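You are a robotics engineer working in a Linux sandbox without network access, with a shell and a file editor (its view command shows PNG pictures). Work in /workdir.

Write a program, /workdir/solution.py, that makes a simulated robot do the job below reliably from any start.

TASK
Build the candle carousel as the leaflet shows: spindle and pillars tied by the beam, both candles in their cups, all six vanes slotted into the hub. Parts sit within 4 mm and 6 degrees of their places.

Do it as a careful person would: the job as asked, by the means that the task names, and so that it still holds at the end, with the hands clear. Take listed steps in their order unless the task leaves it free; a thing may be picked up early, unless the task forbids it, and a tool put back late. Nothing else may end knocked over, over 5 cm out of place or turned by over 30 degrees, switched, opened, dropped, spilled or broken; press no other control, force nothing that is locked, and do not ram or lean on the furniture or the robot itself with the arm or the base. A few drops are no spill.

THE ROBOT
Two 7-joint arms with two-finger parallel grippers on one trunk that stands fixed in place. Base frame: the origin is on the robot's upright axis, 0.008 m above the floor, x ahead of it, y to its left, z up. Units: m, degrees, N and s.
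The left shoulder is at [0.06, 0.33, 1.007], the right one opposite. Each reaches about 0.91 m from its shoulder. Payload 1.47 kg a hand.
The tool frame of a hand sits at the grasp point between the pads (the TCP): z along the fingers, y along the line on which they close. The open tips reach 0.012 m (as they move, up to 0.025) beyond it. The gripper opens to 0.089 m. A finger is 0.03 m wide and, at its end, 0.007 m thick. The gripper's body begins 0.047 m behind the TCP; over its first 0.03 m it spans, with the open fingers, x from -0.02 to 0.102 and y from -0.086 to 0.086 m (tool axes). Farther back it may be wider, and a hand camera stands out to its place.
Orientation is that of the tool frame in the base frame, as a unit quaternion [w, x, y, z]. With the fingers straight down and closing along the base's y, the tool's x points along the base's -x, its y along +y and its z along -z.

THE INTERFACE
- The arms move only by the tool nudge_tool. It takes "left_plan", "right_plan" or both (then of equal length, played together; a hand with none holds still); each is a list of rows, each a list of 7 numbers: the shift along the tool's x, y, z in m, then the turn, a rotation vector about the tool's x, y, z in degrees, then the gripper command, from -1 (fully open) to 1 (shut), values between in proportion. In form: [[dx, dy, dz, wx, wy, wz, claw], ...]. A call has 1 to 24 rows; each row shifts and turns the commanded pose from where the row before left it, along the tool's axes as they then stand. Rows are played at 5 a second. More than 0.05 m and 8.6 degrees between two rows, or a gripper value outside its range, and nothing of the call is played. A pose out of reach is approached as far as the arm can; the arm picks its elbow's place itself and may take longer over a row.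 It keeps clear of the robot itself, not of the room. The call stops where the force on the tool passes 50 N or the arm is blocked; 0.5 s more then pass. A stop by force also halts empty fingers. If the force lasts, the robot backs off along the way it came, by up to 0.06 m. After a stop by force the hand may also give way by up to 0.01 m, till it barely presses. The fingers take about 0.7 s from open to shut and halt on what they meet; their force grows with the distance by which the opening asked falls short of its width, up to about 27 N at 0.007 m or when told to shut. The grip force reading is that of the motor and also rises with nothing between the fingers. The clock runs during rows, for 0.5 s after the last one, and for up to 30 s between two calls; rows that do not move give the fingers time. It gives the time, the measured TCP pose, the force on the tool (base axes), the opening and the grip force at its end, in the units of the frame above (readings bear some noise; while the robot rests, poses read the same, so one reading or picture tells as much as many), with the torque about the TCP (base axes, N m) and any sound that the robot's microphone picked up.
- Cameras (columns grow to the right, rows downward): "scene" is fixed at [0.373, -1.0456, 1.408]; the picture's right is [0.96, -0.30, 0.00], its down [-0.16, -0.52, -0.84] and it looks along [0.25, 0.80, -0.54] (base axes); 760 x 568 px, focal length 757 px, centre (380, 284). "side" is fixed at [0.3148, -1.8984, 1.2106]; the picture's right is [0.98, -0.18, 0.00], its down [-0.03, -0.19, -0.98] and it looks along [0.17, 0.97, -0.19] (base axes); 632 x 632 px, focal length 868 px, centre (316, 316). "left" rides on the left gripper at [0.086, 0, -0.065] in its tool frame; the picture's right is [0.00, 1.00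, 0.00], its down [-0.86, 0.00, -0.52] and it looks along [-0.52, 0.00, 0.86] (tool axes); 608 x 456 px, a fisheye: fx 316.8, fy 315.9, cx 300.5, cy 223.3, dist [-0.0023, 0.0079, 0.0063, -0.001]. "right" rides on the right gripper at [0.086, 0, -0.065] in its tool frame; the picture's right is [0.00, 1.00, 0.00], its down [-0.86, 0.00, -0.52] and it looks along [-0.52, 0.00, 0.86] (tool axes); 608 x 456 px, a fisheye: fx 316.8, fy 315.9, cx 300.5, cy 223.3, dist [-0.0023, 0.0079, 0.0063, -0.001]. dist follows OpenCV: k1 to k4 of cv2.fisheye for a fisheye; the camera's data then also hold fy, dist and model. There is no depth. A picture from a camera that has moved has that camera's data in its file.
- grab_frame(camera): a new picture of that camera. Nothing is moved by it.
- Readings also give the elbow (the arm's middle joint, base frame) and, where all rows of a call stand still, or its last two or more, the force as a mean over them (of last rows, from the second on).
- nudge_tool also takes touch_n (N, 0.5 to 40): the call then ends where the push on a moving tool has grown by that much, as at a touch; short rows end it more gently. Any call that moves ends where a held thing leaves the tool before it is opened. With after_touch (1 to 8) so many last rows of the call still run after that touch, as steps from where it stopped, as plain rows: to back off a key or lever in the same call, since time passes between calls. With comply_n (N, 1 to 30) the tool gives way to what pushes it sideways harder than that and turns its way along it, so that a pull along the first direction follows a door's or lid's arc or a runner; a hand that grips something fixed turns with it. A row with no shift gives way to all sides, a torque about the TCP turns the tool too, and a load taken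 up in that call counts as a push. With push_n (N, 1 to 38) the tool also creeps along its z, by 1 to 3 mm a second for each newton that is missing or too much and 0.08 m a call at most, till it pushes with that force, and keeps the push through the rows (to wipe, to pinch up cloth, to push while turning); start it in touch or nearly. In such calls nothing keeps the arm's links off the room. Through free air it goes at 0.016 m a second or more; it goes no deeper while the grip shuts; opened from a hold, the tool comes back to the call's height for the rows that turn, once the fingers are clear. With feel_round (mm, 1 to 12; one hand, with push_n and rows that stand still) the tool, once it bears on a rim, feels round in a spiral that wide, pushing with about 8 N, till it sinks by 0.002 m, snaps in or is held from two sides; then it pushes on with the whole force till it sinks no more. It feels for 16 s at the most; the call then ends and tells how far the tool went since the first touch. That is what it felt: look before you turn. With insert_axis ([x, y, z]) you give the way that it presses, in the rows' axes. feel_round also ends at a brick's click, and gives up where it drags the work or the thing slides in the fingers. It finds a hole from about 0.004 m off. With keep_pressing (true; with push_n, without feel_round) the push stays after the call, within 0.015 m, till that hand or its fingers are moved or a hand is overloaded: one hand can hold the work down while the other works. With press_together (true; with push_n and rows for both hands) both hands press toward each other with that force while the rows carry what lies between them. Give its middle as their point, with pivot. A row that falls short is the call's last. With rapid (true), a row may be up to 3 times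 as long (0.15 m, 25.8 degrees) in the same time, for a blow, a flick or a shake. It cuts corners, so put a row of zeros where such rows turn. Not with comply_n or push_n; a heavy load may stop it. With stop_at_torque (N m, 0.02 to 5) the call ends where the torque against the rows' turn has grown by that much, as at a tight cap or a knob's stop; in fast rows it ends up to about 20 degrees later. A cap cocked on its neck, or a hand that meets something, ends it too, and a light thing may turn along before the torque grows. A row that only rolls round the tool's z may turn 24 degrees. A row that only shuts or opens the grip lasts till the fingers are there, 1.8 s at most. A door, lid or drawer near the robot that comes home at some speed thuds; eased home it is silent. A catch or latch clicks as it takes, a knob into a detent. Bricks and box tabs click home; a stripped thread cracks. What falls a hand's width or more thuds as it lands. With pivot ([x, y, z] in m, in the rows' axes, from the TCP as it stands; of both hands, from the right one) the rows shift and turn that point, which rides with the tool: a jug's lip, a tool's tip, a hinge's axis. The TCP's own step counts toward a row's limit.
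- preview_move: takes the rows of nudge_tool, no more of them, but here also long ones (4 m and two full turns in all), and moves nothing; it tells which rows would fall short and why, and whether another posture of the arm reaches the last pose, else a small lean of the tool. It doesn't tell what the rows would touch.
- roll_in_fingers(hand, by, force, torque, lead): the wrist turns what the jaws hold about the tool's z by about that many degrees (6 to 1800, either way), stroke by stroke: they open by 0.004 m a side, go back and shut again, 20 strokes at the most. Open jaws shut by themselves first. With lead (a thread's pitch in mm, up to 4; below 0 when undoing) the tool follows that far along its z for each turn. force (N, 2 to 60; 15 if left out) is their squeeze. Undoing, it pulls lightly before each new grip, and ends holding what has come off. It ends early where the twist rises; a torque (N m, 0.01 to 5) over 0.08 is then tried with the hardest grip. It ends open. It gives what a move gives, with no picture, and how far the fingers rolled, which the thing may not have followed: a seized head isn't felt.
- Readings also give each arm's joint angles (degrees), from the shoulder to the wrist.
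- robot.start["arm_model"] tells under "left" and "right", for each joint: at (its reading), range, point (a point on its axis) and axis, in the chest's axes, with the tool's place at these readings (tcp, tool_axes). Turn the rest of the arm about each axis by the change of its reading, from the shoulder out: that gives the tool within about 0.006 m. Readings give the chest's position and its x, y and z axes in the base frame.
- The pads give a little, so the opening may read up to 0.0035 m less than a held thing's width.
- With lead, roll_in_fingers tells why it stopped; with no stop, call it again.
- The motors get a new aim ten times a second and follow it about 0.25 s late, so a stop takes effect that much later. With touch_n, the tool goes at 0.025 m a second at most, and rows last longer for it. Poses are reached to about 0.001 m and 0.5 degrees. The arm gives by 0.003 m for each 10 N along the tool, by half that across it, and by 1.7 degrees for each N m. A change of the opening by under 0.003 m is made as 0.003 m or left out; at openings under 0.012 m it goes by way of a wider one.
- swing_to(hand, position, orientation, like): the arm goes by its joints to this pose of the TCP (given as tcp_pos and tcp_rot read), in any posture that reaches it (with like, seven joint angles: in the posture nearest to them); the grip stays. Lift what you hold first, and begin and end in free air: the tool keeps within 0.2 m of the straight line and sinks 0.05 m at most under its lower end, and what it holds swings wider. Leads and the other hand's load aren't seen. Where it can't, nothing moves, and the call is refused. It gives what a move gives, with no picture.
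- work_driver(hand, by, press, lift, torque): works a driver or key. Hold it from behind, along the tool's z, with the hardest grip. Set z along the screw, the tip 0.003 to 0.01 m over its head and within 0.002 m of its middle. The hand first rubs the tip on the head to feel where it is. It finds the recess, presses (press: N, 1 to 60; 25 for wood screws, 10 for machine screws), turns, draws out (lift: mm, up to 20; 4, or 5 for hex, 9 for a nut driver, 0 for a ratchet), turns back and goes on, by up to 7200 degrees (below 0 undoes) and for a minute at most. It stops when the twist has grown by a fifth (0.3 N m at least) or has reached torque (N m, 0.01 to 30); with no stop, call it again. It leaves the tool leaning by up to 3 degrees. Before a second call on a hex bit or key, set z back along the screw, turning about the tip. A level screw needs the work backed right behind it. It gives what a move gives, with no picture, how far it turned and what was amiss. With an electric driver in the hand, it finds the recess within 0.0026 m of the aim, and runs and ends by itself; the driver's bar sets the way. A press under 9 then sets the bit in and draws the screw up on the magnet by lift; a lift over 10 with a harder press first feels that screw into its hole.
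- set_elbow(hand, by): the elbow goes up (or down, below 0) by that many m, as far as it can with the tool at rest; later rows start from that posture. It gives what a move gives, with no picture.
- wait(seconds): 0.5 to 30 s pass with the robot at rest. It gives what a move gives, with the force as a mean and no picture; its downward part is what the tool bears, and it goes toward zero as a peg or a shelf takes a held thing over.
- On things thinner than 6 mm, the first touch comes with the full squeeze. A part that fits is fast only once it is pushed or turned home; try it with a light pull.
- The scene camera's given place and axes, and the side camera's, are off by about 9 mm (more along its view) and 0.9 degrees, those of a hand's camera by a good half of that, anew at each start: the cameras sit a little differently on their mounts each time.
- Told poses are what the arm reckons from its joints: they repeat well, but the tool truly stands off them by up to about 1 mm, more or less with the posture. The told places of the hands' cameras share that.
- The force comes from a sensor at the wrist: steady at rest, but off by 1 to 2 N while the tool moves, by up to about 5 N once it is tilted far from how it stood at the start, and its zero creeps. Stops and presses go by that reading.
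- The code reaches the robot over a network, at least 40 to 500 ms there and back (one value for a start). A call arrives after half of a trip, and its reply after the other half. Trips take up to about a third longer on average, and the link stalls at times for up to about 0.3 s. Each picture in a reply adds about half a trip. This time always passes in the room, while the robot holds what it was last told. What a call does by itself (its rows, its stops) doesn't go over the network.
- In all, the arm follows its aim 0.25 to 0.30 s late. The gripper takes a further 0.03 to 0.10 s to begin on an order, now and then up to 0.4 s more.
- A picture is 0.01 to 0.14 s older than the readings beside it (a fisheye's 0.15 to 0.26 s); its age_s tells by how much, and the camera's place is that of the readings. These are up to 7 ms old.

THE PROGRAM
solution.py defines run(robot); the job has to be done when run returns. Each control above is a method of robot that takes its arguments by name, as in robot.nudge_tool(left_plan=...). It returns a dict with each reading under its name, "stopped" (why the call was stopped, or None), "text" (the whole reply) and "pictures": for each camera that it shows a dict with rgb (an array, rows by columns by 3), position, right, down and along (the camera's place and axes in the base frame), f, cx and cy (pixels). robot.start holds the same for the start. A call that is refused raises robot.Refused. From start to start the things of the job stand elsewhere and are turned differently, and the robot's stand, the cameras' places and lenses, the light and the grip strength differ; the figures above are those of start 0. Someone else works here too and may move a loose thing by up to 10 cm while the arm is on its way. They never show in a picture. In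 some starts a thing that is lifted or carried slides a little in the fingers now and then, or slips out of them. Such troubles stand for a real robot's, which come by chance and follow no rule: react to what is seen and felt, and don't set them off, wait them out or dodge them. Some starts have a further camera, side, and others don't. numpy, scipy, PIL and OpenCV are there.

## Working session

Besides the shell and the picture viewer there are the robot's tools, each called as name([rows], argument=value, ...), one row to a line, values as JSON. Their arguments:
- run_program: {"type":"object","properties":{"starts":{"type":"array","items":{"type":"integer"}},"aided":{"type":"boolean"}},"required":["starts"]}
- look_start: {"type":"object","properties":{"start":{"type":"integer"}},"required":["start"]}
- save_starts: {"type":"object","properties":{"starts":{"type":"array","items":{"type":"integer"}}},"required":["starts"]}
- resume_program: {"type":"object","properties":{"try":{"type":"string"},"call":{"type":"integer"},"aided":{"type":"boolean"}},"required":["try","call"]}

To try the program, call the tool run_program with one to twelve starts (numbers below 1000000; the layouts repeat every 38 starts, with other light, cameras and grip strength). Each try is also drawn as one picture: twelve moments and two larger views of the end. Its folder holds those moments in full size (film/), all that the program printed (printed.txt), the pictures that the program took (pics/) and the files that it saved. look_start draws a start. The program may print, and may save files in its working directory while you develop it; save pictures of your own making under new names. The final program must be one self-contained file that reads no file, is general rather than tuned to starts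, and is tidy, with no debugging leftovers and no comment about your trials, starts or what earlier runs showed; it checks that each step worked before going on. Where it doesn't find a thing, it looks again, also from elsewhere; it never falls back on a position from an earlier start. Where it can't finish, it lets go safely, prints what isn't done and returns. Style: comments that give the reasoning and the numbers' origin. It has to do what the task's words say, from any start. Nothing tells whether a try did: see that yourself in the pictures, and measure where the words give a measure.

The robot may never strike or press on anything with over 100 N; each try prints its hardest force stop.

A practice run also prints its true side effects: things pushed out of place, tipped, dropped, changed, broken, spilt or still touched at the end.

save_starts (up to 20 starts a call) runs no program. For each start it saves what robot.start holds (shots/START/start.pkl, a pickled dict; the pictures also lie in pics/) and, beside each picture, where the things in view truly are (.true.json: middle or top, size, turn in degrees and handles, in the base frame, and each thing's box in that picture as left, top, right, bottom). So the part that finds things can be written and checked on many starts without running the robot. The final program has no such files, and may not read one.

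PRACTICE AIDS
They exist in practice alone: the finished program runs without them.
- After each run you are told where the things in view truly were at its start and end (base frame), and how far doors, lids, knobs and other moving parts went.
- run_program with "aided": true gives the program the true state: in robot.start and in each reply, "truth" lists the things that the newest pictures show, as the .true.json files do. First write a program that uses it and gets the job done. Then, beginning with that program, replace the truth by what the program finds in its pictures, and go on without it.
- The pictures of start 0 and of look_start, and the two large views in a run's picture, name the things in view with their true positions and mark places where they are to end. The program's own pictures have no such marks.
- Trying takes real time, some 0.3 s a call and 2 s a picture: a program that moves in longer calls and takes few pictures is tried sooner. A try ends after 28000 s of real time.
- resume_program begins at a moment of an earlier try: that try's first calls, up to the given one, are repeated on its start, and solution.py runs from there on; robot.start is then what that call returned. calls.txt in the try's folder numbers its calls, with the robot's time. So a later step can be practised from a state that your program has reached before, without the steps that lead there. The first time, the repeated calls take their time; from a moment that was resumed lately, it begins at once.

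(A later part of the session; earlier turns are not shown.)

```bash
cd /workdir && cat src/d_vision.py src/e_search.py
```

```text
# ======================================================================================
# Seeing: fitting shapes to the edges in the hand cameras' pictures
# ======================================================================================

class Placed:
    """A pose that a fit may adjust."""

    def __init__(self, pose):
        self.pose = pose


class Thing(Placed):
    """A shape with a pose: in the tool frame of the arm that holds it, in the frame of the
    part that bears it, or else in the base frame."""

    def __init__(self, shape, pose, holder=None, bearer=None):
        super().__init__(pose)
        self.shape, self.holder, self.bearer = shape, holder, bearer

    @property
    def place(self):
        """Its pose in the base frame."""
        if self.holder:
            return self.holder.pose @ self.holder.error.pose @ self.pose
        return self.bearer.place @ self.pose if self.bearer else self.pose

    def chain(self):
        return [self] + (self.bearer.chain() if self.bearer else [])


def doubt(mm, degrees, axes=np.eye(4)):
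    """The covariance of a pose, from its spreads along and about the given axes of its frame."""
    spreads = np.r_[np.broadcast_to(mm, 3) * MM, np.radians(np.broadcast_to(degrees, 3))]
    basis = np.kron(np.eye(2), axes[:3, :3])
    basis[:3, 3:] = np.cross(axes[:3, 3], axes[:3, :3].T).T
    return basis @ np.diag(spreads ** 2) @ basis.T


def level_doubt(thing, mm, degrees):
    """The same along the room's axes, about the thing's middle."""
    return doubt(mm, degrees, frame(thing.shape.middle, thing.place[2, :3], thing.place[0, :3]))


class View:
    """A picture from a hand camera, with how both hands stood when it was taken."""

    def __init__(self, picture, arm, arms):
        self.picture, self.arm = picture, arm
        self.told = {each: each.pose for each in arms}
        self.errors = {each: each.error for each in arms}
        self.hands = [each.hand for each in arms]
        # Light blurs before the camera's gamma is put on, so edges are found with that undone.
        self.rgb = 81 * (picture['rgb'].astype(np.float32) / 130) ** 1.6
        self.paints = paint_maps(picture['rgb'], arm.cast)

    def tool(self, arm):
        return self.told[arm] @ self.errors[arm].pose

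    @property
    def camera(self):
        return self.tool(self.arm) @ self.arm.mount.pose

    def place(self, thing):
        return self.tool(thing.holder) @ thing.pose if thing.holder else thing.place

    def pixels(self, points):
        """Where points of the base frame show."""
        return project(self.picture, apply(inverse(self.camera), points))

    def shows(self, points, things=(), grow=1.0 * MM):
        """Which points lie in the picture, with neither a hand nor one of things before them."""
        shown = in_picture(self.picture, self.pixels(points))
        placed = [(thing.shape, self.place(thing)) for thing in (*self.hands, *things)]
        return shown & ~hidden(self.camera[:3, 3], points, placed, grow)


def told_camera(picture):
    return frame(picture['position'], np.array(picture['along']), np.array(picture['right']))


def project(lens, points):
    """OpenCV's fisheye model, from the camera's frame to pixels."""
    off_axis = np.hypot(points[..., 0], points[..., 1]) + 1e-12
    angle = np.arctan2(off_axis, points[..., 2])
    bent = np.minimum(angle, 1.6) ** 2
    scale = angle * np.polyval([*lens['dist'][::-1], 1], bent) / off_axis
    return points[..., :2] * scale[..., None] * [lens['f'], lens['fy']] + [lens['cx'], lens['cy']]


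def in_picture(lens, pixels, border=4):
    """Inside the frame, and inside the lens's circle, which cuts the corners off at 1.08 f."""
    rows, columns = lens['rgb'].shape[:2]
    inside = (pixels > border) & (pixels < [columns - 1 - border, rows - 1 - border])
    return inside.all(-1) & (length(pixels - [lens['cx'], lens['cy']]) < 1.08 * lens['f'] - border)


def hidden(eye, points, placed, grow):
    """Which points are hidden from eye by any of the (shape, pose) pairs."""
    result = np.zeros(len(points), bool)
    rays = points - eye
    for shape, pose in placed:
        middle = apply(pose, shape.middle) - eye
        share = np.clip(rays @ middle / (rays ** 2).sum(1), 0, 1)
        near = ~result & (length(share[:, None] * rays - middle) < shape.radius + 2 * grow)
        if near.any():
            back = inverse(pose)
            result[near] = shape.hides(apply(back, eye), apply(back, points[near]), grow)
    return result


def sample(image, pixels, how=cv2.INTER_LINEAR):
    """The image's values at a two-dimensional array of pixels."""
    return cv2.remap(image, pixels.astype(np.float32), None, how, borderMode=cv2.BORDER_REPLICATE)


class Trace:
    """What one view shows across each visible edge point of one thing, reach pixels each way."""

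    STEP = 0.5    # pixels between the samples across an edge
    SIDE = 4      # samples from an edge to where its two sides show their own colours

    def __init__(self, view, thing, others, reach):
        self.view, self.thing = view, thing
        pose = view.place(thing)
        points, across, paints, free = thing.shape.outline(apply(inverse(pose), view.camera[:3, 3]))
        world = apply(pose, points)
        covers = [(other.shape, view.place(other)) for other in (*view.hands, *others)
                  if other is not thing]
        # Very near the lens, the shape's own small errors would count for many pixels.
        shown = in_picture(view.picture, view.pixels(world)) & (length(world - view.camera[:3, 3]) > 55 * MM)
        shown[shown] = ~hidden(view.camera[:3, 3], world[shown], covers, 0.8 * MM)
        self.points, self.paints, self.free = points[shown], paints[shown], free[shown]
        self.count = len(self.points)
        if self.count:
            to_camera = inverse(view.camera) @ pose
            self.across = rotate(to_camera, across[shown])
            sights = apply(to_camera, self.points)
            # An edge is good to 0.4 pixels, and the shapes are good to 0.2 mm.
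            self.noise = np.hypot(0.4, 0.2 * MM * view.picture['f'] / length(sights))
            self.read(unit(sights), reach)

    def read(self, sights, reach):
        view, side = self.view, self.SIDE
        half = int(reach / self.STEP) + 1
        self.offsets = np.arange(-half, half + 1) * self.STEP
        steps = np.arange(-half - side, half + side + 1) * self.STEP / view.picture['f']
        lines = sights[:, None] + steps[:, None] * self.across[:, None]
        # Three lines side by side average the grain out without blurring the edge.
        along = 0.8 * np.cross(sights, self.across)[:, None] / view.picture['f']
        pixels = [project(view.picture, lines + k * along) for k in (-1, 0, 1)]
        colours = sum(sample(view.rgb, p, cv2.INTER_CUBIC) for p in pixels) / 3
        self.slope = length(colours[:, side + 1:1 - side] - colours[:, side - 1:-side - 1])
        painted = np.zeros(lines.shape[:2])
        for paint in set(self.paints):
            painted[self.paints == paint] = sample(view.paints[paint], pixels[1][self.paints == paint])
        self.inside, outside = painted[:, :-2 * side], painted[:, 2 * side:]
        # An edge counts by its contrast, up to a limit, and more with the right paint within.
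        contrast = self.slope / (self.slope + 3 + 0.05 * colours[:, side:-side].mean(2))
        ends = np.where(self.free[:, None], np.maximum(self.inside - outside, 0), 0)
        self.strength = contrast * (0.25 + 0.5 * self.inside + 0.5 * ends)

    def drift(self):
        """How far, in pixels across the edges, the points have gone since they were traced."""
        to_camera = inverse(self.view.camera) @ self.view.place(self.thing)
        return self.view.picture['f'] * (unit(apply(to_camera, self.points)) * self.across).sum(1)

    def nearest_edges(self, drift):
        """For each point the best edge near its drift: where it is, and how clear."""
        before, here, after = self.slope[:, :-2], self.slope[:, 1:-1], self.slope[:, 2:]
        peak = (here >= before) & (here > after)
        bend = np.minimum(before - 2 * here + after, -1e-6)
        places = self.offsets[1:-1] + self.STEP * np.clip(0.5 * (before - after) / bend, -1, 1)
        clear = peak * self.strength[:, 1:-1]
        best = (clear / (1 + ((places - drift[:, None]) / 2) ** 2)).argmax(1)
        rows = np.arange(self.count)
        return places[rows, best], clear[rows, best]

    def gradient(self, loose):
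        """Pixels of drift for each point, per step of each loose pose in its own frame."""
        view, thing = self.view, self.thing
        world = apply(view.place(thing), self.points)
        pull = rotate(view.camera, self.across)
        pull *= view.picture['f'] / length(world - view.camera[:3, 3])[:, None]
        links = [(view.arm.mount, view.camera, -1), (view.errors[view.arm], view.tool(view.arm), -1)]
        links += [(link, view.place(link), 1) for link in thing.chain()]
        if thing.holder:
            links.append((view.errors[thing.holder], view.tool(thing.holder), 1))
        result = np.zeros((self.count, 6 * len(loose)))
        for placed, pose, sign in links:
            if placed in loose:
                back, at = inverse(pose), 6 * loose.index(placed)
                local = rotate(back, pull)
                result[:, at:at + 6] += sign * np.c_[local, np.cross(apply(back, world), local)]
        return result

    def equations(self, loose, tolerance):
        """This trace's share of the normal equations, with the right side as the last column."""
        drift = self.drift()
        places, clear = self.nearest_edges(drift)
        misses = (places - drift) / self.noise
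        weights = (clear / 0.6) ** 2 / (1 + (misses / tolerance) ** 2 / 2) ** 2    # stray edges fade out
        # Light and shade swell, shrink or shift a whole outline a little; that tells nothing of its pose.
        common = np.c_[0.7 * self.free, 0.25 * self.across]
        rows = np.c_[common, self.gradient(loose) / self.noise[:, None], misses]
        terms = rows.T @ (rows * weights[:, None])
        return terms[4:-1, 4:] - terms[4:-1, :4] @ np.linalg.solve(terms[:4, :4] + np.eye(4), terms[:4, 4:])


def trace_all(views, things, others, reach):
    traces = [Trace(view, thing, others, reach) for view in views for thing in things]
    return [trace for trace in traces if trace.count]


class Fit:
    """Moves the poses in doubts till things lie on their edges in the views.

    Each keeps within its covariance of its prior, or else of where it is now. others are the
    things that may stand in the way.
    """

    def __init__(self, views, doubts, others=(), priors=()):
        self.views, self.others, self.loose = views, others, list(doubts)
        self.priors = {placed: placed.pose for placed in doubts} | dict(priors)
        self.doubts = {placed: covariance.copy() for placed, covariance in doubts.items()}
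        for placed, covariance in self.doubts.items():
            if isinstance(placed, Thing) and placed.shape in RODS:
                covariance[5], covariance[:, 5], covariance[5, 5] = 0, 0, 1e-10

    def hunt(self, placed, things, reach, views=None):
        """Bring things onto their edges from up to reach pixels away, by moving one pose.

        Many poses are tried on the edges read once; the best of them breed the next round,
        while the edges are blurred less and less.
        """
        traces = trace_all(views or self.views, things, self.others, reach)
        if not traces:
            return
        gradient = np.vstack([trace.gradient([placed]) for trace in traces]).astype(np.float32)
        strength = np.vstack([trace.strength for trace in traces]).astype(np.float32)
        strength = np.pad(strength - strength.mean(1, keepdims=True), ((0, 0), (1, 1)))
        starts = np.arange(len(strength)) * strength.shape[1]
        root = np.linalg.cholesky(self.doubts[placed])
        now = np.linalg.solve(root, untwist(inverse(self.priors[placed]) @ placed.pose))
        random = np.random.default_rng(0)
        tried = now + random.normal(size=(2000, 6)) * np.linspace(0, 1.5, 2000)[:, None] ** 0.5
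        for blur in np.geomspace(reach / 6, 0.5, 6):
            blurred = cv2.GaussianBlur(strength, (0, 1), blur / Trace.STEP).ravel()
            columns = ((tried - now) @ root.T).astype(np.float32) @ gradient.T / Trace.STEP
            columns = np.clip(columns + strength.shape[1] / 2, 0, strength.shape[1] - 1).astype(int)
            scores = blurred[starts + columns].mean(1) - 0.001 * (tried ** 2).sum(1)
            best = tried[np.argsort(-scores)[:40]]
            scatter = 0.6 * np.linalg.cholesky(np.cov(best.T) + 1e-4 * np.eye(6))
            parents = best[(random.random(500) ** 2 * len(best)).astype(int)]
            tried = np.vstack([now, best, parents + random.normal(size=parents.shape) @ scatter.T])
        placed.pose = placed.pose @ twist(root @ (best[0] - now))

    def settle(self, things, reaches=(3, 2)):
        """Least squares on the nearest edges. Returns each pose's remaining doubt."""
        loose = self.loose
        normal = firmness = block_diag(*(np.linalg.inv(self.doubts[placed]) for placed in loose))
        for reach in reaches:
            traces = trace_all(self.views, things, self.others, reach)
            for tolerance in reach * np.array([1.0, 0.6, 0.4, 0.4]):
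                normal = firmness.copy()
                push = -firmness @ np.concatenate([untwist(inverse(self.priors[placed]) @ placed.pose)
                                                   for placed in loose])
                for trace in traces:
                    terms = trace.equations(loose, tolerance)
                    normal += terms[:, :-1]
                    push += terms[:, -1]
                for placed, step in zip(loose, np.linalg.solve(normal, push).reshape(-1, 6)):
                    placed.pose = placed.pose @ twist(step)
        covariance = np.linalg.inv(normal)
        return {placed: covariance[6 * i:6 * i + 6, 6 * i:6 * i + 6] for i, placed in enumerate(loose)}


def agreement(views, thing, others=()):
    """The share of a thing's visible outline that the pictures bear out, and its point count."""
    borne, count = 0.0, 0
    for trace in trace_all(views, [thing], others, 2):
        places, clear = trace.nearest_edges(np.zeros(trace.count))
        painted = trace.inside[:, len(trace.offsets) // 2] > 0.2
        borne += (trace.free & painted & (np.abs(places) < 1) & (clear > 0.2)).sum()
        count += trace.free.sum()
    return borne / (count + 3), count


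def gone(views, thing, others):
    """Whether the pictures show a good part of a thing's place, and it isn't there."""
    share, count = agreement(views, thing, others)
    return count > 50 and share < 0.3


# ======================================================================================
# Searching: finding things on the table by their paint
# ======================================================================================

class Chart:
    """What a set of views shows above a patch of the table, layer by layer.

    A place inside a thing has that thing's paint from wherever it is seen, and a place beside
    it has not. So a thing is found by sliding its inside and its surroundings over the layers.
    """

    CELL = 3 * MM

    def __init__(self, views, low, high):
        self.views, self.low = views, np.array(low)
        self.size = np.ceil((np.array(high) - low) / self.CELL / 8).astype(int) * 8
        self.clear = [self.past_the_hands(view) for view in views]
        self.layers = {}

    @staticmethod
    def past_the_hands(view):
        """The part of a picture that shows the room."""
        lens = view.picture
        rows, columns = lens['rgb'].shape[:2]
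        pixels = np.stack(np.meshgrid(np.arange(2, columns, 4), np.arange(2, rows, 4)), -1)
        off_axis = (pixels - [lens['cx'], lens['cy']]) / [lens['f'], lens['fy']]
        angle = length(off_axis)[..., None]
        rays = np.concatenate([np.sin(angle) * unit(off_axis), np.cos(angle)], -1)
        loads = [arm.load for arm in view.told if arm.load]
        shown = view.shows(apply(view.camera, 0.4 * rays.reshape(-1, 3)), loads, 3 * MM)
        return cv2.resize(shown.reshape(pixels.shape[:2]).astype(np.float32), (columns, rows))

    def sightings(self, paint, height):
        """Each view's share of the paint on the cells at that height, and whether it sees them."""
        coarse = np.stack(np.meshgrid(*(np.arange(3.5, n, 8) for n in self.size), indexing='ij'), -1)
        points = np.insert(self.low + coarse * self.CELL, 2, height, -1)
        for view, clear in zip(self.views, self.clear):
            pixels = cv2.resize(view.pixels(points).astype(np.float32), None, fx=8, fy=8)
            yield sample(view.paints[paint], pixels), sample(clear, pixels)

    def layer(self, paint, height):
        key = paint, round(height / (4 * MM))
        if key not in self.layers:
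            shares, seen = np.array(list(self.sightings(paint, key[1] * 4 * MM))).swapaxes(0, 1)
            self.layers[key] = (shares * seen).sum(0) / (seen.sum(0) + 0.3)
        return self.layers[key]

    def table_height(self, lowest, highest):
        """The height at which the views agree best on what is table top and what is not."""
        def discord(height):
            shares, seen = np.array(list(self.sightings(BLUE, height))).swapaxes(0, 1)
            mean = (shares * seen).sum(0) / (seen.sum(0) + 1e-6)
            return (seen * (shares - mean) ** 2).sum() / np.maximum(seen.sum(0) - 1, 0).sum()

        # The outlines that agree are those of the flat parts, about 12 mm above the top.
        return min(np.arange(lowest, highest, 4 * MM), key=discord) - 12 * MM

    def table_outline(self, height):
        blue = (self.layer(BLUE, height) > 0.5).astype(np.uint8)
        cells = np.argwhere(cv2.morphologyEx(blue, cv2.MORPH_OPEN, np.ones((15, 15))))
        return cv2.convexHull((self.low + cells * self.CELL).astype(np.float32))

    def candidates(self, shape, rests, table):
        """The likely poses of a shape on the table, best first, as (score, pose)."""
        found = []
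        rows, columns = self.size
        for rest, period in rests:
            rest = shift(*-apply(rest, shape.middle)[:2], table.height) @ rest
            marks = list(probes(shape, rest))
            reach = max(length(point[:2]) for point, _, _ in marks)
            count = int(np.ceil(np.radians(period) * reach / (3 * MM + reach / 12)))
            turns = np.array([turn(Z, period * k / count) for k in range(count)])
            scores = np.zeros((count, rows, columns), np.float32)
            for point, paint, weight in marks:
                layer = np.float32(weight) * self.layer(paint, max(point[2], table.height))
                for score, (i, j) in zip(scores, np.round(turns[:, :2, :3] @ point / self.CELL).astype(int)):
                    score[max(-i, 0):rows - max(i, 0), max(-j, 0):columns - max(j, 0)] += (
                        layer[max(i, 0):rows - max(-i, 0), max(j, 0):columns - max(-j, 0)])
            best = scores.max(0)
            for i, j in np.argwhere((best >= cv2.dilate(best, np.ones((9, 9)))) & (best > 0.15)):
                place = self.low + np.array([i, j]) * self.CELL
                if table.room(place) > -10 * MM:
                    found.append((best[i, j], shift(*place) @ turns[scores[:, i, j].argmax()] @ rest))
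        return sorted(found, key=lambda candidate: -candidate[0])


class Table:
    def __init__(self, height, outline=None):
        self.height, self.outline = height, outline

    def room(self, place):
        """How far within the table's edge a place lies."""
        return cv2.pointPolygonTest(self.outline, (float(place[0]), float(place[1])), True)


@functools.lru_cache(None)
def cloud(shape):
    """For each paint of a shape: points within it, points a little outside, and how little."""
    halo = 4 * MM + shape.radius / 25
    points = shape.middle + (shape.extent + 2 * halo) * np.random.default_rng(0).uniform(-1, 1, (80000, 3))
    distances = shape.distances(points)
    result = {}
    for paint in set(shape.solid_paints) - {ANY}:
        away = distances[np.equal(shape.solid_paints, paint)].min(0)
        result[paint] = points[away < 0][:1500], points[(away > halo) & (away < 2 * halo)], halo
    return result


def probes(shape, rest, count=40):
    """(point, paint, weight): within a resting shape a paint counts for it, beside it against it."""
    for paint, (inside, outside, halo) in cloud(shape).items():
        inside, outside = apply(rest, inside), apply(rest, outside)
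        beside = outside[cKDTree(inside[:, :2]).query(outside[:, :2])[0] > halo]
        for sign, points in ((1, inside), (-1, beside)):
            # Each next point is the farthest from those taken, which spreads them evenly.
            nearest = np.full(len(points), np.inf)
            for _ in range(count):
                point = points[nearest.argmax()]
                nearest = np.minimum(nearest, length(points - point))
                yield point, paint, sign / count / len(cloud(shape))


def overlap(thing, other, margin):
    """The share of a thing that lies within margin of another."""
    points = np.vstack([inside[::10] for inside, _, _ in cloud(thing.shape).values()])
    return np.mean(other.shape.distance(apply(inverse(other.place) @ thing.place, points)) < margin)


def refine(views, thing, others, spread, reach=10):
    """Fit a thing to the views within spread (a covariance); returns its agreement."""
    fit = Fit(views, {thing: spread}, others)
    fit.hunt(thing, [thing], reach)
    fit.settle([thing])
    return agreement(views, thing, others)


def find(chart, shape, rests, table, known, count=1):
    """Up to count things of that shape that the views bear out and that aren't among the known."""
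    found, sure = [], []
    for score, pose in chart.candidates(shape, rests, table)[:4 * count + 20]:
        thing = Thing(shape, pose)
        if len(sure) >= count and score < 0.8 * sure[count - 1]:
            break
        if any(overlap(thing, other, 3 * MM) > 0.5 for other in known):
            continue
        off = max(2.5, (shape.radius / 0.07) ** 2)    # mm; the larger a thing, the vaguer its place
        spread = level_doubt(thing, (off, off, 0.5), (0.05, 0.05, 3))
        share, points = refine(chart.views, thing, known, spread, 5 + 2 * off)
        log('cand', shape.name, round(score, 2), round(share, 2), points, thing.pose[:3, 3], thing.pose[:3, 2])  # DEV
        if share > 0.45:
            # Of two fits to one thing, the one that accounts for more edges is right.
            found = sorted(found + [((share - 0.45) * points, share, score, thing)], key=lambda fit: -fit[0])
            found = [fit for i, fit in enumerate(found)
                     if all(overlap(fit[-1], better[-1], 10 * MM) < 0.4 for better in found[:i])]
            sure = sorted((score for _, share, score, _ in found if share > 0.65), reverse=True)
    return [fit[-1] for fit in found[:count]]
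```

```bash
cd /workdir && cat src/f_arm.py src/g_cell.py
```

```text
# ======================================================================================
# An arm: its joints, and the rows that move it
# ======================================================================================

class Mishap(Exception):
    """A step did not go as planned; the message says what was seen or felt."""


class Arm:
    OPEN = 88.9      # mm
    WRIST = 0.247    # m from the TCP back to the sixth joint

    def __init__(self, robot, name):
        self.robot, self.name = robot, name
        start = robot.start
        model = start['arm_model'][name]
        chest = frame(start['chest position'], *np.array(start['chest axes'])[[2, 0]])
        self.model_angles, self.limits = np.array(model['at']), np.array(model['range'])
        self.points, self.axes = apply(chest, model['point']), unit(rotate(chest, model['axis']))
        self.model_tool = chest @ frame(model['tcp'], *np.array(model['tool_axes'])[[2, 0]])
        self.shoulder = self.points[0]
        self.side = np.sign(self.shoulder[1])
        self.gap, self.hand, self.load, self.grasp = np.inf, None, None, None
        self.read(start)
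        self.aim, self.asked_gap = self.pose, self.OPEN
        self.told_mount = inverse(self.pose) @ told_camera(start['pictures'][name])
        self.mount, self.error = Placed(self.told_mount), Placed(np.eye(4))
        self.cast = colour_cast(start['pictures'][name]['rgb'])

    def read(self, reply):
        w, *xyz = reply[self.name + '_tcp_rot']
        self.pose = shift(*reply[self.name + '_tcp_pos'])
        self.pose[:3, :3] = Rotation.from_quat([*xyz, w]).as_matrix()
        self.angles = np.array(reply[self.name + '_joint angles'])
        self.force = np.array(reply[self.name + '_ft_force'])
        gap = reply[self.name + '_finger_gap'] / MM
        if abs(gap - self.gap) > 0.25:    # less is noise
            self.gap, self.hand = gap, Thing(hand_shape(round(gap, 1)), np.eye(4), self)

    def check_grip(self, reply):
        if self.load and (self.gap < 0.6 * self.grasp.width or 'left the tool' in (reply['stopped'] or '')):
            part, self.load = self.load, None
            raise Mishap(f'the {part.shape.name} slipped out of the {self.name} hand')

    # ---- joints ----

    def forward(self, angles):
        """For rows of joint angles: the tool's poses, and each joint's point and axis."""
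        poses = np.tile(np.eye(4), (len(angles), 1, 1))
        points, axes = np.empty((2, len(angles), 7, 3))
        turns = np.radians(angles - self.model_angles)[:, :, None, None]
        for j, (point, axis) in enumerate(zip(self.points, self.axes)):
            rotation = poses[:, :3, :3]
            points[:, j], axes[:, j] = rotation @ point + poses[:, :3, 3], rotation @ axis
            cross = np.array([[0, -axis[2], axis[1]], [axis[2], 0, -axis[0]], [-axis[1], axis[0], 0]])
            rotation = rotation @ (np.eye(3) + np.sin(turns[:, j]) * cross
                                   + (1 - np.cos(turns[:, j])) * (cross @ cross))
            poses[:, :3, :3], poses[:, :3, 3] = rotation, points[:, j] - rotation @ point
        return poses @ self.model_tool, points, axes

    def solve(self, poses, near, rounds=16):
        """Joint angles for poses by damped least squares, and by how much (m) each falls short."""
        angles = np.broadcast_to(near, (len(poses), 7))
        lever = 0.2    # m that a radian counts for
        for left in range(rounds, 0, -1):
            tools, points, axes = self.forward(angles)
            turned = Rotation.from_matrix(poses[:, :3, :3] @ tools[:, :3, :3].transpose(0, 2, 1))
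            miss = np.c_[poses[:, :3, 3] - tools[:, :3, 3], lever * turned.as_rotvec()]
            moves = np.concatenate([np.cross(axes, tools[:, None, :3, 3] - points), lever * axes], 2)
            # What freedom is left keeps the elbow up.
            ease = -np.radians(angles) * [0, 0, 0.2 * (left > 3), 0, 0, 0, 0]
            wanted = miss - np.einsum('nj,njk->nk', ease, moves)
            normal = moves.transpose(0, 2, 1) @ moves + 1e-4 * np.eye(6)
            step = np.degrees(ease + (moves @ np.linalg.solve(normal, wanted[..., None]))[..., 0])
            step /= np.maximum(np.abs(step).max(1, keepdims=True) / 25, 1)
            angles = np.clip(angles + step, self.limits[:, 0] + 4, self.limits[:, 1] - 4)
        return angles, length(miss)

    def first_guess(self, poses, bend):
        """Postures near poses, with the elbow up and the wrist bent one way (1) or the other (-1)."""
        angles = np.tile([0.0, 5, 0, 115, 0, 50 * bend, 0], (len(poses), 1))
        wrists = poses[:, :3, 3] - self.WRIST * poses[:, :3, 2]

        def swivel(joint, now, wanted):
            axis = axes[:, joint]
            now, wanted = np.cross(axis, now), np.cross(axis, wanted)
            sine, cosine = (np.cross(now, wanted) * axis).sum(1), (now * wanted).sum(1)
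            angles[:, joint] = wrap(angles[:, joint] + np.degrees(np.arctan2(sine, cosine)))

        _, points, axes = self.forward(angles)
        swivel(0, points[:, 4] - self.shoulder, wrists - self.shoulder)
        bends = np.linspace(178, 25, 20)
        spans = length(self.forward(np.outer(bends, np.eye(7)[3]))[1][:, 4] - self.shoulder)
        angles[:, 3] = np.interp(length(wrists - self.shoulder) - 0.04 * bend, spans, bends)
        _, points, axes = self.forward(angles)
        swivel(1, points[:, 4] - self.shoulder, wrists - self.shoulder)
        for joint, column in ((4, 2), (5, 2), (6, 0)):
            tools, _, axes = self.forward(angles)
            swivel(joint, tools[:, :3, column], poses[:, :3, column])
        return angles

    def postures(self, poses):
        """The easiest posture for each pose and its strain, which is infinite out of reach."""
        guesses = np.vstack([self.first_guess(poses, bend) for bend in (1, -1)])
        angles, short = self.solve(np.vstack([poses, poses]), guesses)
        strain = np.where(short < 0.5 * MM, self.strain(angles), np.inf)
        best = strain.reshape(2, -1).argmin(0) * len(poses) + np.arange(len(poses))
        return angles[best], strain[best]

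    def strain(self, angles):
        """How awkward postures are: near a joint's limit, stretched out, or with the wrist rolled."""
        room = np.minimum(angles - self.limits[:, 0], self.limits[:, 1] - angles)
        cramped = (ramp(room, np.array([40, 40, 40, 25, 50, 30, 50]), 0) ** 2).sum(1)
        return 3 * cramped + 3 * ramp(angles[:, 3], 60, 25) ** 2 + (angles[:, 4] / 160) ** 2 + (angles[:, 2] / 70) ** 2

    def link_balls(self, angles):
        """Balls (x, y, z, radius) along the upper arm and the forearm, for rows of joint angles."""
        _, points, axes = self.forward(angles)
        wrist, elbow = points[:, 4], points[:, 3]
        # The forearm runs along the fifth joint's axis, which passes beside the elbow.
        crook = wrist + axes[:, 4] * ((elbow - wrist) * axes[:, 4]).sum(1, keepdims=True)
        centres = np.concatenate([np.linspace(points[:, 0], elbow, 4, axis=1),
                                  np.linspace(crook, wrist, 7, axis=1)], 1)
        return np.concatenate([centres, np.full((*centres.shape[:2], 1), 0.075)], 2)

    # ---- moving ----

    def play(self, poses, gap=None, **options):
        """Lead the tool through poses, a row each. Returns why it stopped early, or None."""
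        self.asked_gap = self.asked_gap if gap is None else min(gap, self.OPEN)
        claw = 1 - 2 * self.asked_gap / self.OPEN
        for first in range(0, len(poses), 24):
            rows, way = [], [self.aim]
            for pose in poses[first:first + 24]:
                # Rows are played to 0.1 mm; rounding them here keeps that from adding up.
                step = untwist(inverse(self.aim) @ pose)
                move, spin = step[:3].round(4), np.degrees(step[3:]).round(2)
                rows.append(np.r_[move, spin, claw].tolist())
                way += self.line(self.aim @ twist(np.r_[move, np.radians(spin)]), 0.5)
                self.aim = way[-1]
            reply = self.robot.nudge_tool(**{self.name + '_plan': rows}, **options)
            self.read(reply)
            if reply['stopped']:
                # After a touch the rows go on from their own line, as far as the tool got.
                self.aim = min(way, key=lambda pose: length((pose - self.pose)[:3, 3]))
            distance, angle = apart(self.aim, self.pose)
            short = distance > 4 * MM or angle > 2
            if short:
                self.aim = self.pose
            self.check_grip(reply)
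            if reply['stopped'] or short:
                'as much as' in str(reply['stopped']) or log(self.name, 'STOP', reply['stopped'], round(distance * 1e3, 1), round(angle, 1))  # DEV
                return reply['stopped'] or 'the arm fell short'
        return None

    def line(self, goal, step, start=None):
        """Poses along the straight line to goal, at most step (mm, or degrees up to 8) apart."""
        start = self.aim if start is None else start
        whole = untwist(inverse(start) @ goal)
        steps = max(length(whole[:3]) / (step * MM), np.degrees(length(whole[3:])) / min(8, step))
        count = max(1, int(np.ceil(steps - 0.01)))
        return [start @ twist(whole * (i + 1) / count) for i in range(count)]

    def glide(self, goal, step=20, **options):
        return self.play(self.line(goal, step), **options)

    def move(self, goal, step=20, **options):
        """A glide that nothing should stop."""
        stopped = self.glide(goal, step, **options)
        if stopped:
            raise Mishap(stopped)

    def set_gap(self, gap):
        if abs(gap - self.asked_gap) > 0.5:
            self.play([self.aim], gap)

    def swing(self, posture, pose=None):
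        """Go by the joints to posture, which puts the tool at pose.

        Where the joints' straight way would take the tool far off its own straight line, the
        robot picks another way, blind to the room. So such a swing is made in halves, as is one
        that the robot refuses; a short one that it refuses goes by rows.
        """
        way = self.forward(np.linspace(self.angles, posture, 9))[0]
        pose = way[-1] if pose is None else pose
        bulge = length((way - np.linspace(way[0], way[-1], 9))[:, :3, 3]).max()
        x, y, z, w = Rotation.from_matrix(pose[:3, :3]).as_quat().tolist()
        reply = None
        if bulge < 40 * MM:
            with contextlib.suppress(self.robot.Refused):
                reply = self.robot.swing_to(hand=self.name, position=pose[:3, 3].tolist(),
                                            orientation=[w, x, y, z], like=posture.tolist())
        if reply is None:
            long = max(np.divide(apart(pose, self.pose), (0.04, 10))) > 1
            if bulge >= 40 * MM or (long and np.abs(posture - self.angles).max() > 20):
                self.swing((self.angles + posture) / 2)
                self.swing(posture, pose)
            else:
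                self.move(pose)
            return
        self.read(reply)
        self.aim = pose if apart(pose, self.pose)[0] < 3 * MM else self.pose
        self.check_grip(reply)
        if reply['stopped']:
            raise Mishap(reply['stopped'])

    def follow(self, route, goal):
        self.error = Placed(np.eye(4))    # each posture has an error of its own
        for posture in route[1:-1]:
            self.swing(posture)
        self.swing(route[-1], goal)


# ======================================================================================
# The work cell: keeping clear of things, getting about, and choosing where to look from
# ======================================================================================

BERTH = 45 * MM    # what a swing keeps clear by where it can, since its path is known only roughly
FAR = 70 * MM      # clearances beyond this are all alike
JOINT_SWEEP = np.array([10, 10, 8, 8, 4, 5, 2.5])    # mm that the hand sweeps for a degree of each joint
HALT = 200         # mm of sweep that take as long as a stop and a start


def carry(poses, points):
    """Points of the tool frame in the base frame, for each of the tool's poses."""
    return points @ poses[:, :3, :3].transpose(0, 2, 1) + poses[:, None, :3, 3]


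def crowding(room, berth):
    """For rows of clearances, a cost for coming nearer than berth; infinite where one is a touch."""
    return np.where(room.min(1) < -1 * MM, np.inf, (ramp(room, berth, 0) ** 2).sum(1))


class Cell:
    def __init__(self, robot):
        self.robot = robot
        self.arms = [Arm(robot, 'left'), Arm(robot, 'right')]
        self.things = []
        self.table = None

    def other(self, arm):
        return self.arms[arm is self.arms[0]]

    def standing(self):
        return [thing for thing in self.things if not thing.holder]

    # ---- keeping clear ----

    def clearances(self, arm, poses, angles, gap, load=None, skip=(), rivals=()):
        """For each pose, the hand's distance from the table, from each thing and from each of
        the other arm's postures in rivals. load is a thing with its pose in the tool frame."""
        balls = hand_shape(round(gap)).balls.copy()
        # The fingertips' shape is known best; what lies farther back gets a wider berth.
        balls[:, 3] += 5 * MM * ramp(balls[:, 2], -10 * MM, -70 * MM)
        if load:
            held = load.shape.balls
            balls = np.vstack([balls, np.c_[apply(load.pose, held[:, :3]), held[:, 3]]])
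        links = arm.link_balls(angles)
        centres = np.concatenate([carry(poses, balls[:, :3]), links[:, 4:, :3]], 1)
        radii = np.r_[balls[:, 3], links[0, 4:, 3]]
        low, high = (centres - radii[:, None]).min(1), (centres + radii[:, None]).max(1)

        def from_shape(shape, pose):
            middle, reach = apply(pose, shape.middle), np.abs(pose[:3, :3]) @ shape.extent + FAR
            close = ((low < middle + reach) & (high > middle - reach)).all(1)
            local = apply(inverse(pose), centres[close].reshape(-1, 3))
            sizes = np.tile(radii, close.sum())
            room = length(np.maximum(np.abs(local - shape.middle) - shape.extent, 0)) - sizes
            near = room < FAR
            result = np.full(len(poses), FAR)
            if near.any():
                room[near] = shape.distance(local[near]) - sizes[near]
                result[close] = room.reshape(-1, len(radii)).min(1)
            return result

        # The arms' own feet and their pedestal end 0.14 m ahead of the shoulders.
        result = [low[:, 2] - self.table.height,
                  (centres[..., 0] - radii)[:, :len(balls)].min(1) - arm.shoulder[0] - 0.08]
        result += [from_shape(thing.shape, thing.place) for thing in self.standing() if thing not in skip]
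        other = self.other(arm)
        for posture in rivals:
            hand, tool = hand_shape(round(other.gap)), other.forward(posture[None])[0][0]
            big = np.vstack([other.link_balls(posture[None])[0],
                             np.c_[apply(tool, hand.balls[-3:, :3]), hand.balls[-3:, 3]]])
            room = (cdist(centres.reshape(-1, 3), big[:, :3]) - big[:, 3]).min(1)
            room = (room.reshape(centres.shape[:2]) - radii).min(1)
            if other.load:
                room = np.minimum(room, from_shape(other.load.shape, tool @ other.load.pose))
            result.append(np.minimum(room, from_shape(hand, tool)) - 25 * MM)
        return np.minimum(np.column_stack(result), FAR)

    # ---- getting about ----

    def waypoints(self, arm, goal, angles, count=40):
        """Postures that may lie on a way to goal: drawn back and up from either end, and between."""
        random = np.random.default_rng(0)
        poses = np.repeat([arm.pose, goal], count, 0)
        steps = np.array([0.15, 0.25, 0.15]) * random.random((2 * count, 3)) * (random.random((2 * count, 3)) < 0.7)
        poses[:, :3, 3] += (-steps[:, :1] * poses[:, :3, 2] + steps[:, 1:2] * Z
                            + steps[:, 2:] * unit(arm.side * Y + random.normal(size=(2 * count, 3))))
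        near = arm.solve(poses, np.repeat([arm.angles, angles], count, 0), 8)[0]
        corners = np.array([near[:count], near[count:], np.tile(self.perch(arm)[1], (count, 1))])
        blends = np.einsum('nk,knj->nj', random.dirichlet([0.8, 0.8, 0.4], count), corners)
        return np.vstack([near, blends, corners[2, :1]])

    def route(self, arm, goal, angles, tries=80):
        """Postures from the arm's own to angles, on a way that is short and roomy; or None.

        The way over the waypoints that looks best is tried, which gives its legs their true
        costs, till no other way looks much better.
        """
        def room(path):
            return self.clearances(arm, arm.forward(path)[0], path, arm.gap, arm.load,
                                   rivals=[self.other(arm).angles])

        def toll(rooms):
            return crowding(np.maximum(rooms, 0), BERTH)

        @functools.lru_cache(None)
        def leg_cost(i, j):
            along = room(np.linspace(nodes[i], nodes[j], 3 + int(sweeps[i, j] / 25)))
            return HALT + sweeps[i, j] * (1 + 20 * toll(along).mean()) if (along >= least).all() else np.inf

        nodes = np.vstack([arm.angles, angles, self.waypoints(arm, goal, angles)])
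        sweeps = cdist(nodes * JOINT_SWEEP, nodes * JOINT_SWEEP, 'cityblock')
        rooms = room(nodes)
        # No way comes nearer to a thing than 8 mm, unless one of its ends does.
        least = np.minimum(np.minimum(rooms[0], np.maximum(rooms[1], 2 * MM)) - 2 * MM, 8 * MM)
        stays = np.where((rooms >= least).all(1), 500 * toll(rooms), np.inf)
        legs = HALT + sweeps + np.add.outer(stays, stays)
        best, cheapest = None, np.inf
        for _ in range(tries):
            costs, following = dijkstra(legs, indices=1, return_predecessors=True)
            if costs[0] >= 0.8 * cheapest:
                break
            way = [0]
            while way[-1] != 1:
                way.append(following[way[-1]])
            for i, j in zip(way, way[1:]):
                # Where a leg proves poor, others from its waypoints are likely to be so too.
                if leg_cost(i, j) > 2 * legs[i, j]:
                    legs[list({i, j} - {0, 1})] *= 1.1
                legs[i, j] = legs[j, i] = leg_cost(i, j)
            cost = sum(map(leg_cost, way, way[1:]))
            if cost < cheapest:
                best, cheapest = list(nodes[way]), cost
        return best

    def travel(self, arm, goal, near=None):
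        """Take the tool to goal through free air, in a posture near the given one."""
        angles = (arm.postures(goal[None]) if near is None else arm.solve(goal[None], near))[0][0]
        route = self.route(arm, goal, angles)
        if route is None:
            raise Mishap(f'the {arm.name} hand found no free way')
        arm.follow(route, goal)

    def park(self, arm):
        if apart(arm.pose, self.perch(arm)[0])[0] > 5 * MM:
            self.travel(arm, *self.perch(arm))

    def perch(self, arm):
        """A pose high on the arm's own side, out of the other's way, and its posture."""
        pose = shift(*arm.shoulder + [0.33, 0.06 * arm.side, 0.14]) @ turn(Y, -20) @ DOWN
        return pose, arm.postures(pose[None])[0][0]

    # ---- looking ----

    def look(self, *arms):
        """A view from each of arms. Pictures are a little old, so the arms come to rest first."""
        reply = self.robot.wait(seconds=0.5)
        for arm in self.arms:
            arm.read(reply)
            arm.check_grip(reply)
        pictures = {arm: self.robot.grab_frame(camera=arm.name)['pictures'][arm.name] for arm in arms}
        for arm, picture in pictures.items():
            # A picture's data tell the hand's turn to one more decimal than the readings.
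            arm.pose = told_camera(picture) @ inverse(arm.told_mount)
        return [View(picture, arm, self.arms) for arm, picture in pictures.items()]

    def vantage(self, arm, points, dislike, covers=(), rivals=(), distances=(0.16, 0.2, 0.25, 0.32)):
        """The best pose to see points from, its posture and its cost. dislike rates the
        directions from the points to the camera; covers are (shape, pose) that may hide them."""
        middle = points.mean(0)
        directions = np.array([np.cos(rise) * heading(azimuth) + np.sin(rise) * Z
                               for rise in np.radians([5, 17, 30, 45, 60, 75])
                               for azimuth in range(0, 360, 15 if rise < 1 else 30)])
        eyes = np.vstack([middle + distance * directions for distance in distances]
                         + [(arm.pose @ arm.mount.pose)[:3, 3]])
        costs = dislike(unit(eyes - middle)) + 10 * length(eyes - middle)
        costs[length(eyes - arm.shoulder) > 0.85] = np.inf
        for i in np.flatnonzero(np.isfinite(costs)):
            costs[i] += 8 * hidden(eyes[i], points, covers, 2 * MM).mean()
        holds = np.array([turn(Z, roll) @ turn(X, -tilt) @ inverse(arm.mount.pose)
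                          for roll in range(0, 360, 45) for tilt in (0, 18)])
        poses = np.vstack([frame(eye, middle - eye, np.cross(middle - eye, Z)) @ holds
                           for eye in eyes[:-1]] + [arm.pose[None]])
        # Staying put saves a move, which is worth a slightly poorer view.
        costs = np.r_[np.repeat(costs[:-1], len(holds)), costs[-1] - 0.7]
        local = carry(np.linalg.inv(poses), points).reshape(-1, 3)
        lens = self.robot.start['pictures'][arm.name]
        lost = ~in_picture(lens, project(lens, apply(inverse(arm.mount.pose), local)), 20)
        lost |= hand_shape(round(arm.gap)).hides(arm.mount.pose[:3, 3], local, 2 * MM)
        costs += 8 * lost.reshape(len(poses), -1).mean(1)
        best = None, None, np.inf
        order = np.argsort(costs)
        for batch in np.array_split(order, len(order) // 250):
            if costs[batch[0]] + 0.3 >= best[2]:
                break
            angles, strain = arm.postures(poses[batch])
            total = costs[batch] + strain + np.abs(angles - arm.angles).max(1) / 300
            hopeful = total < best[2]
            if hopeful.any():
                room = self.clearances(arm, poses[batch][hopeful], angles[hopeful], arm.gap, rivals=rivals)
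                total[hopeful] += 5 * crowding(room, BERTH)
                for i in np.argsort(total)[:4]:
                    if total[i] < best[2] and self.route(arm, poses[batch][i], angles[i], 20):
                        best = poses[batch][i], angles[i], total[i]
        return best
```

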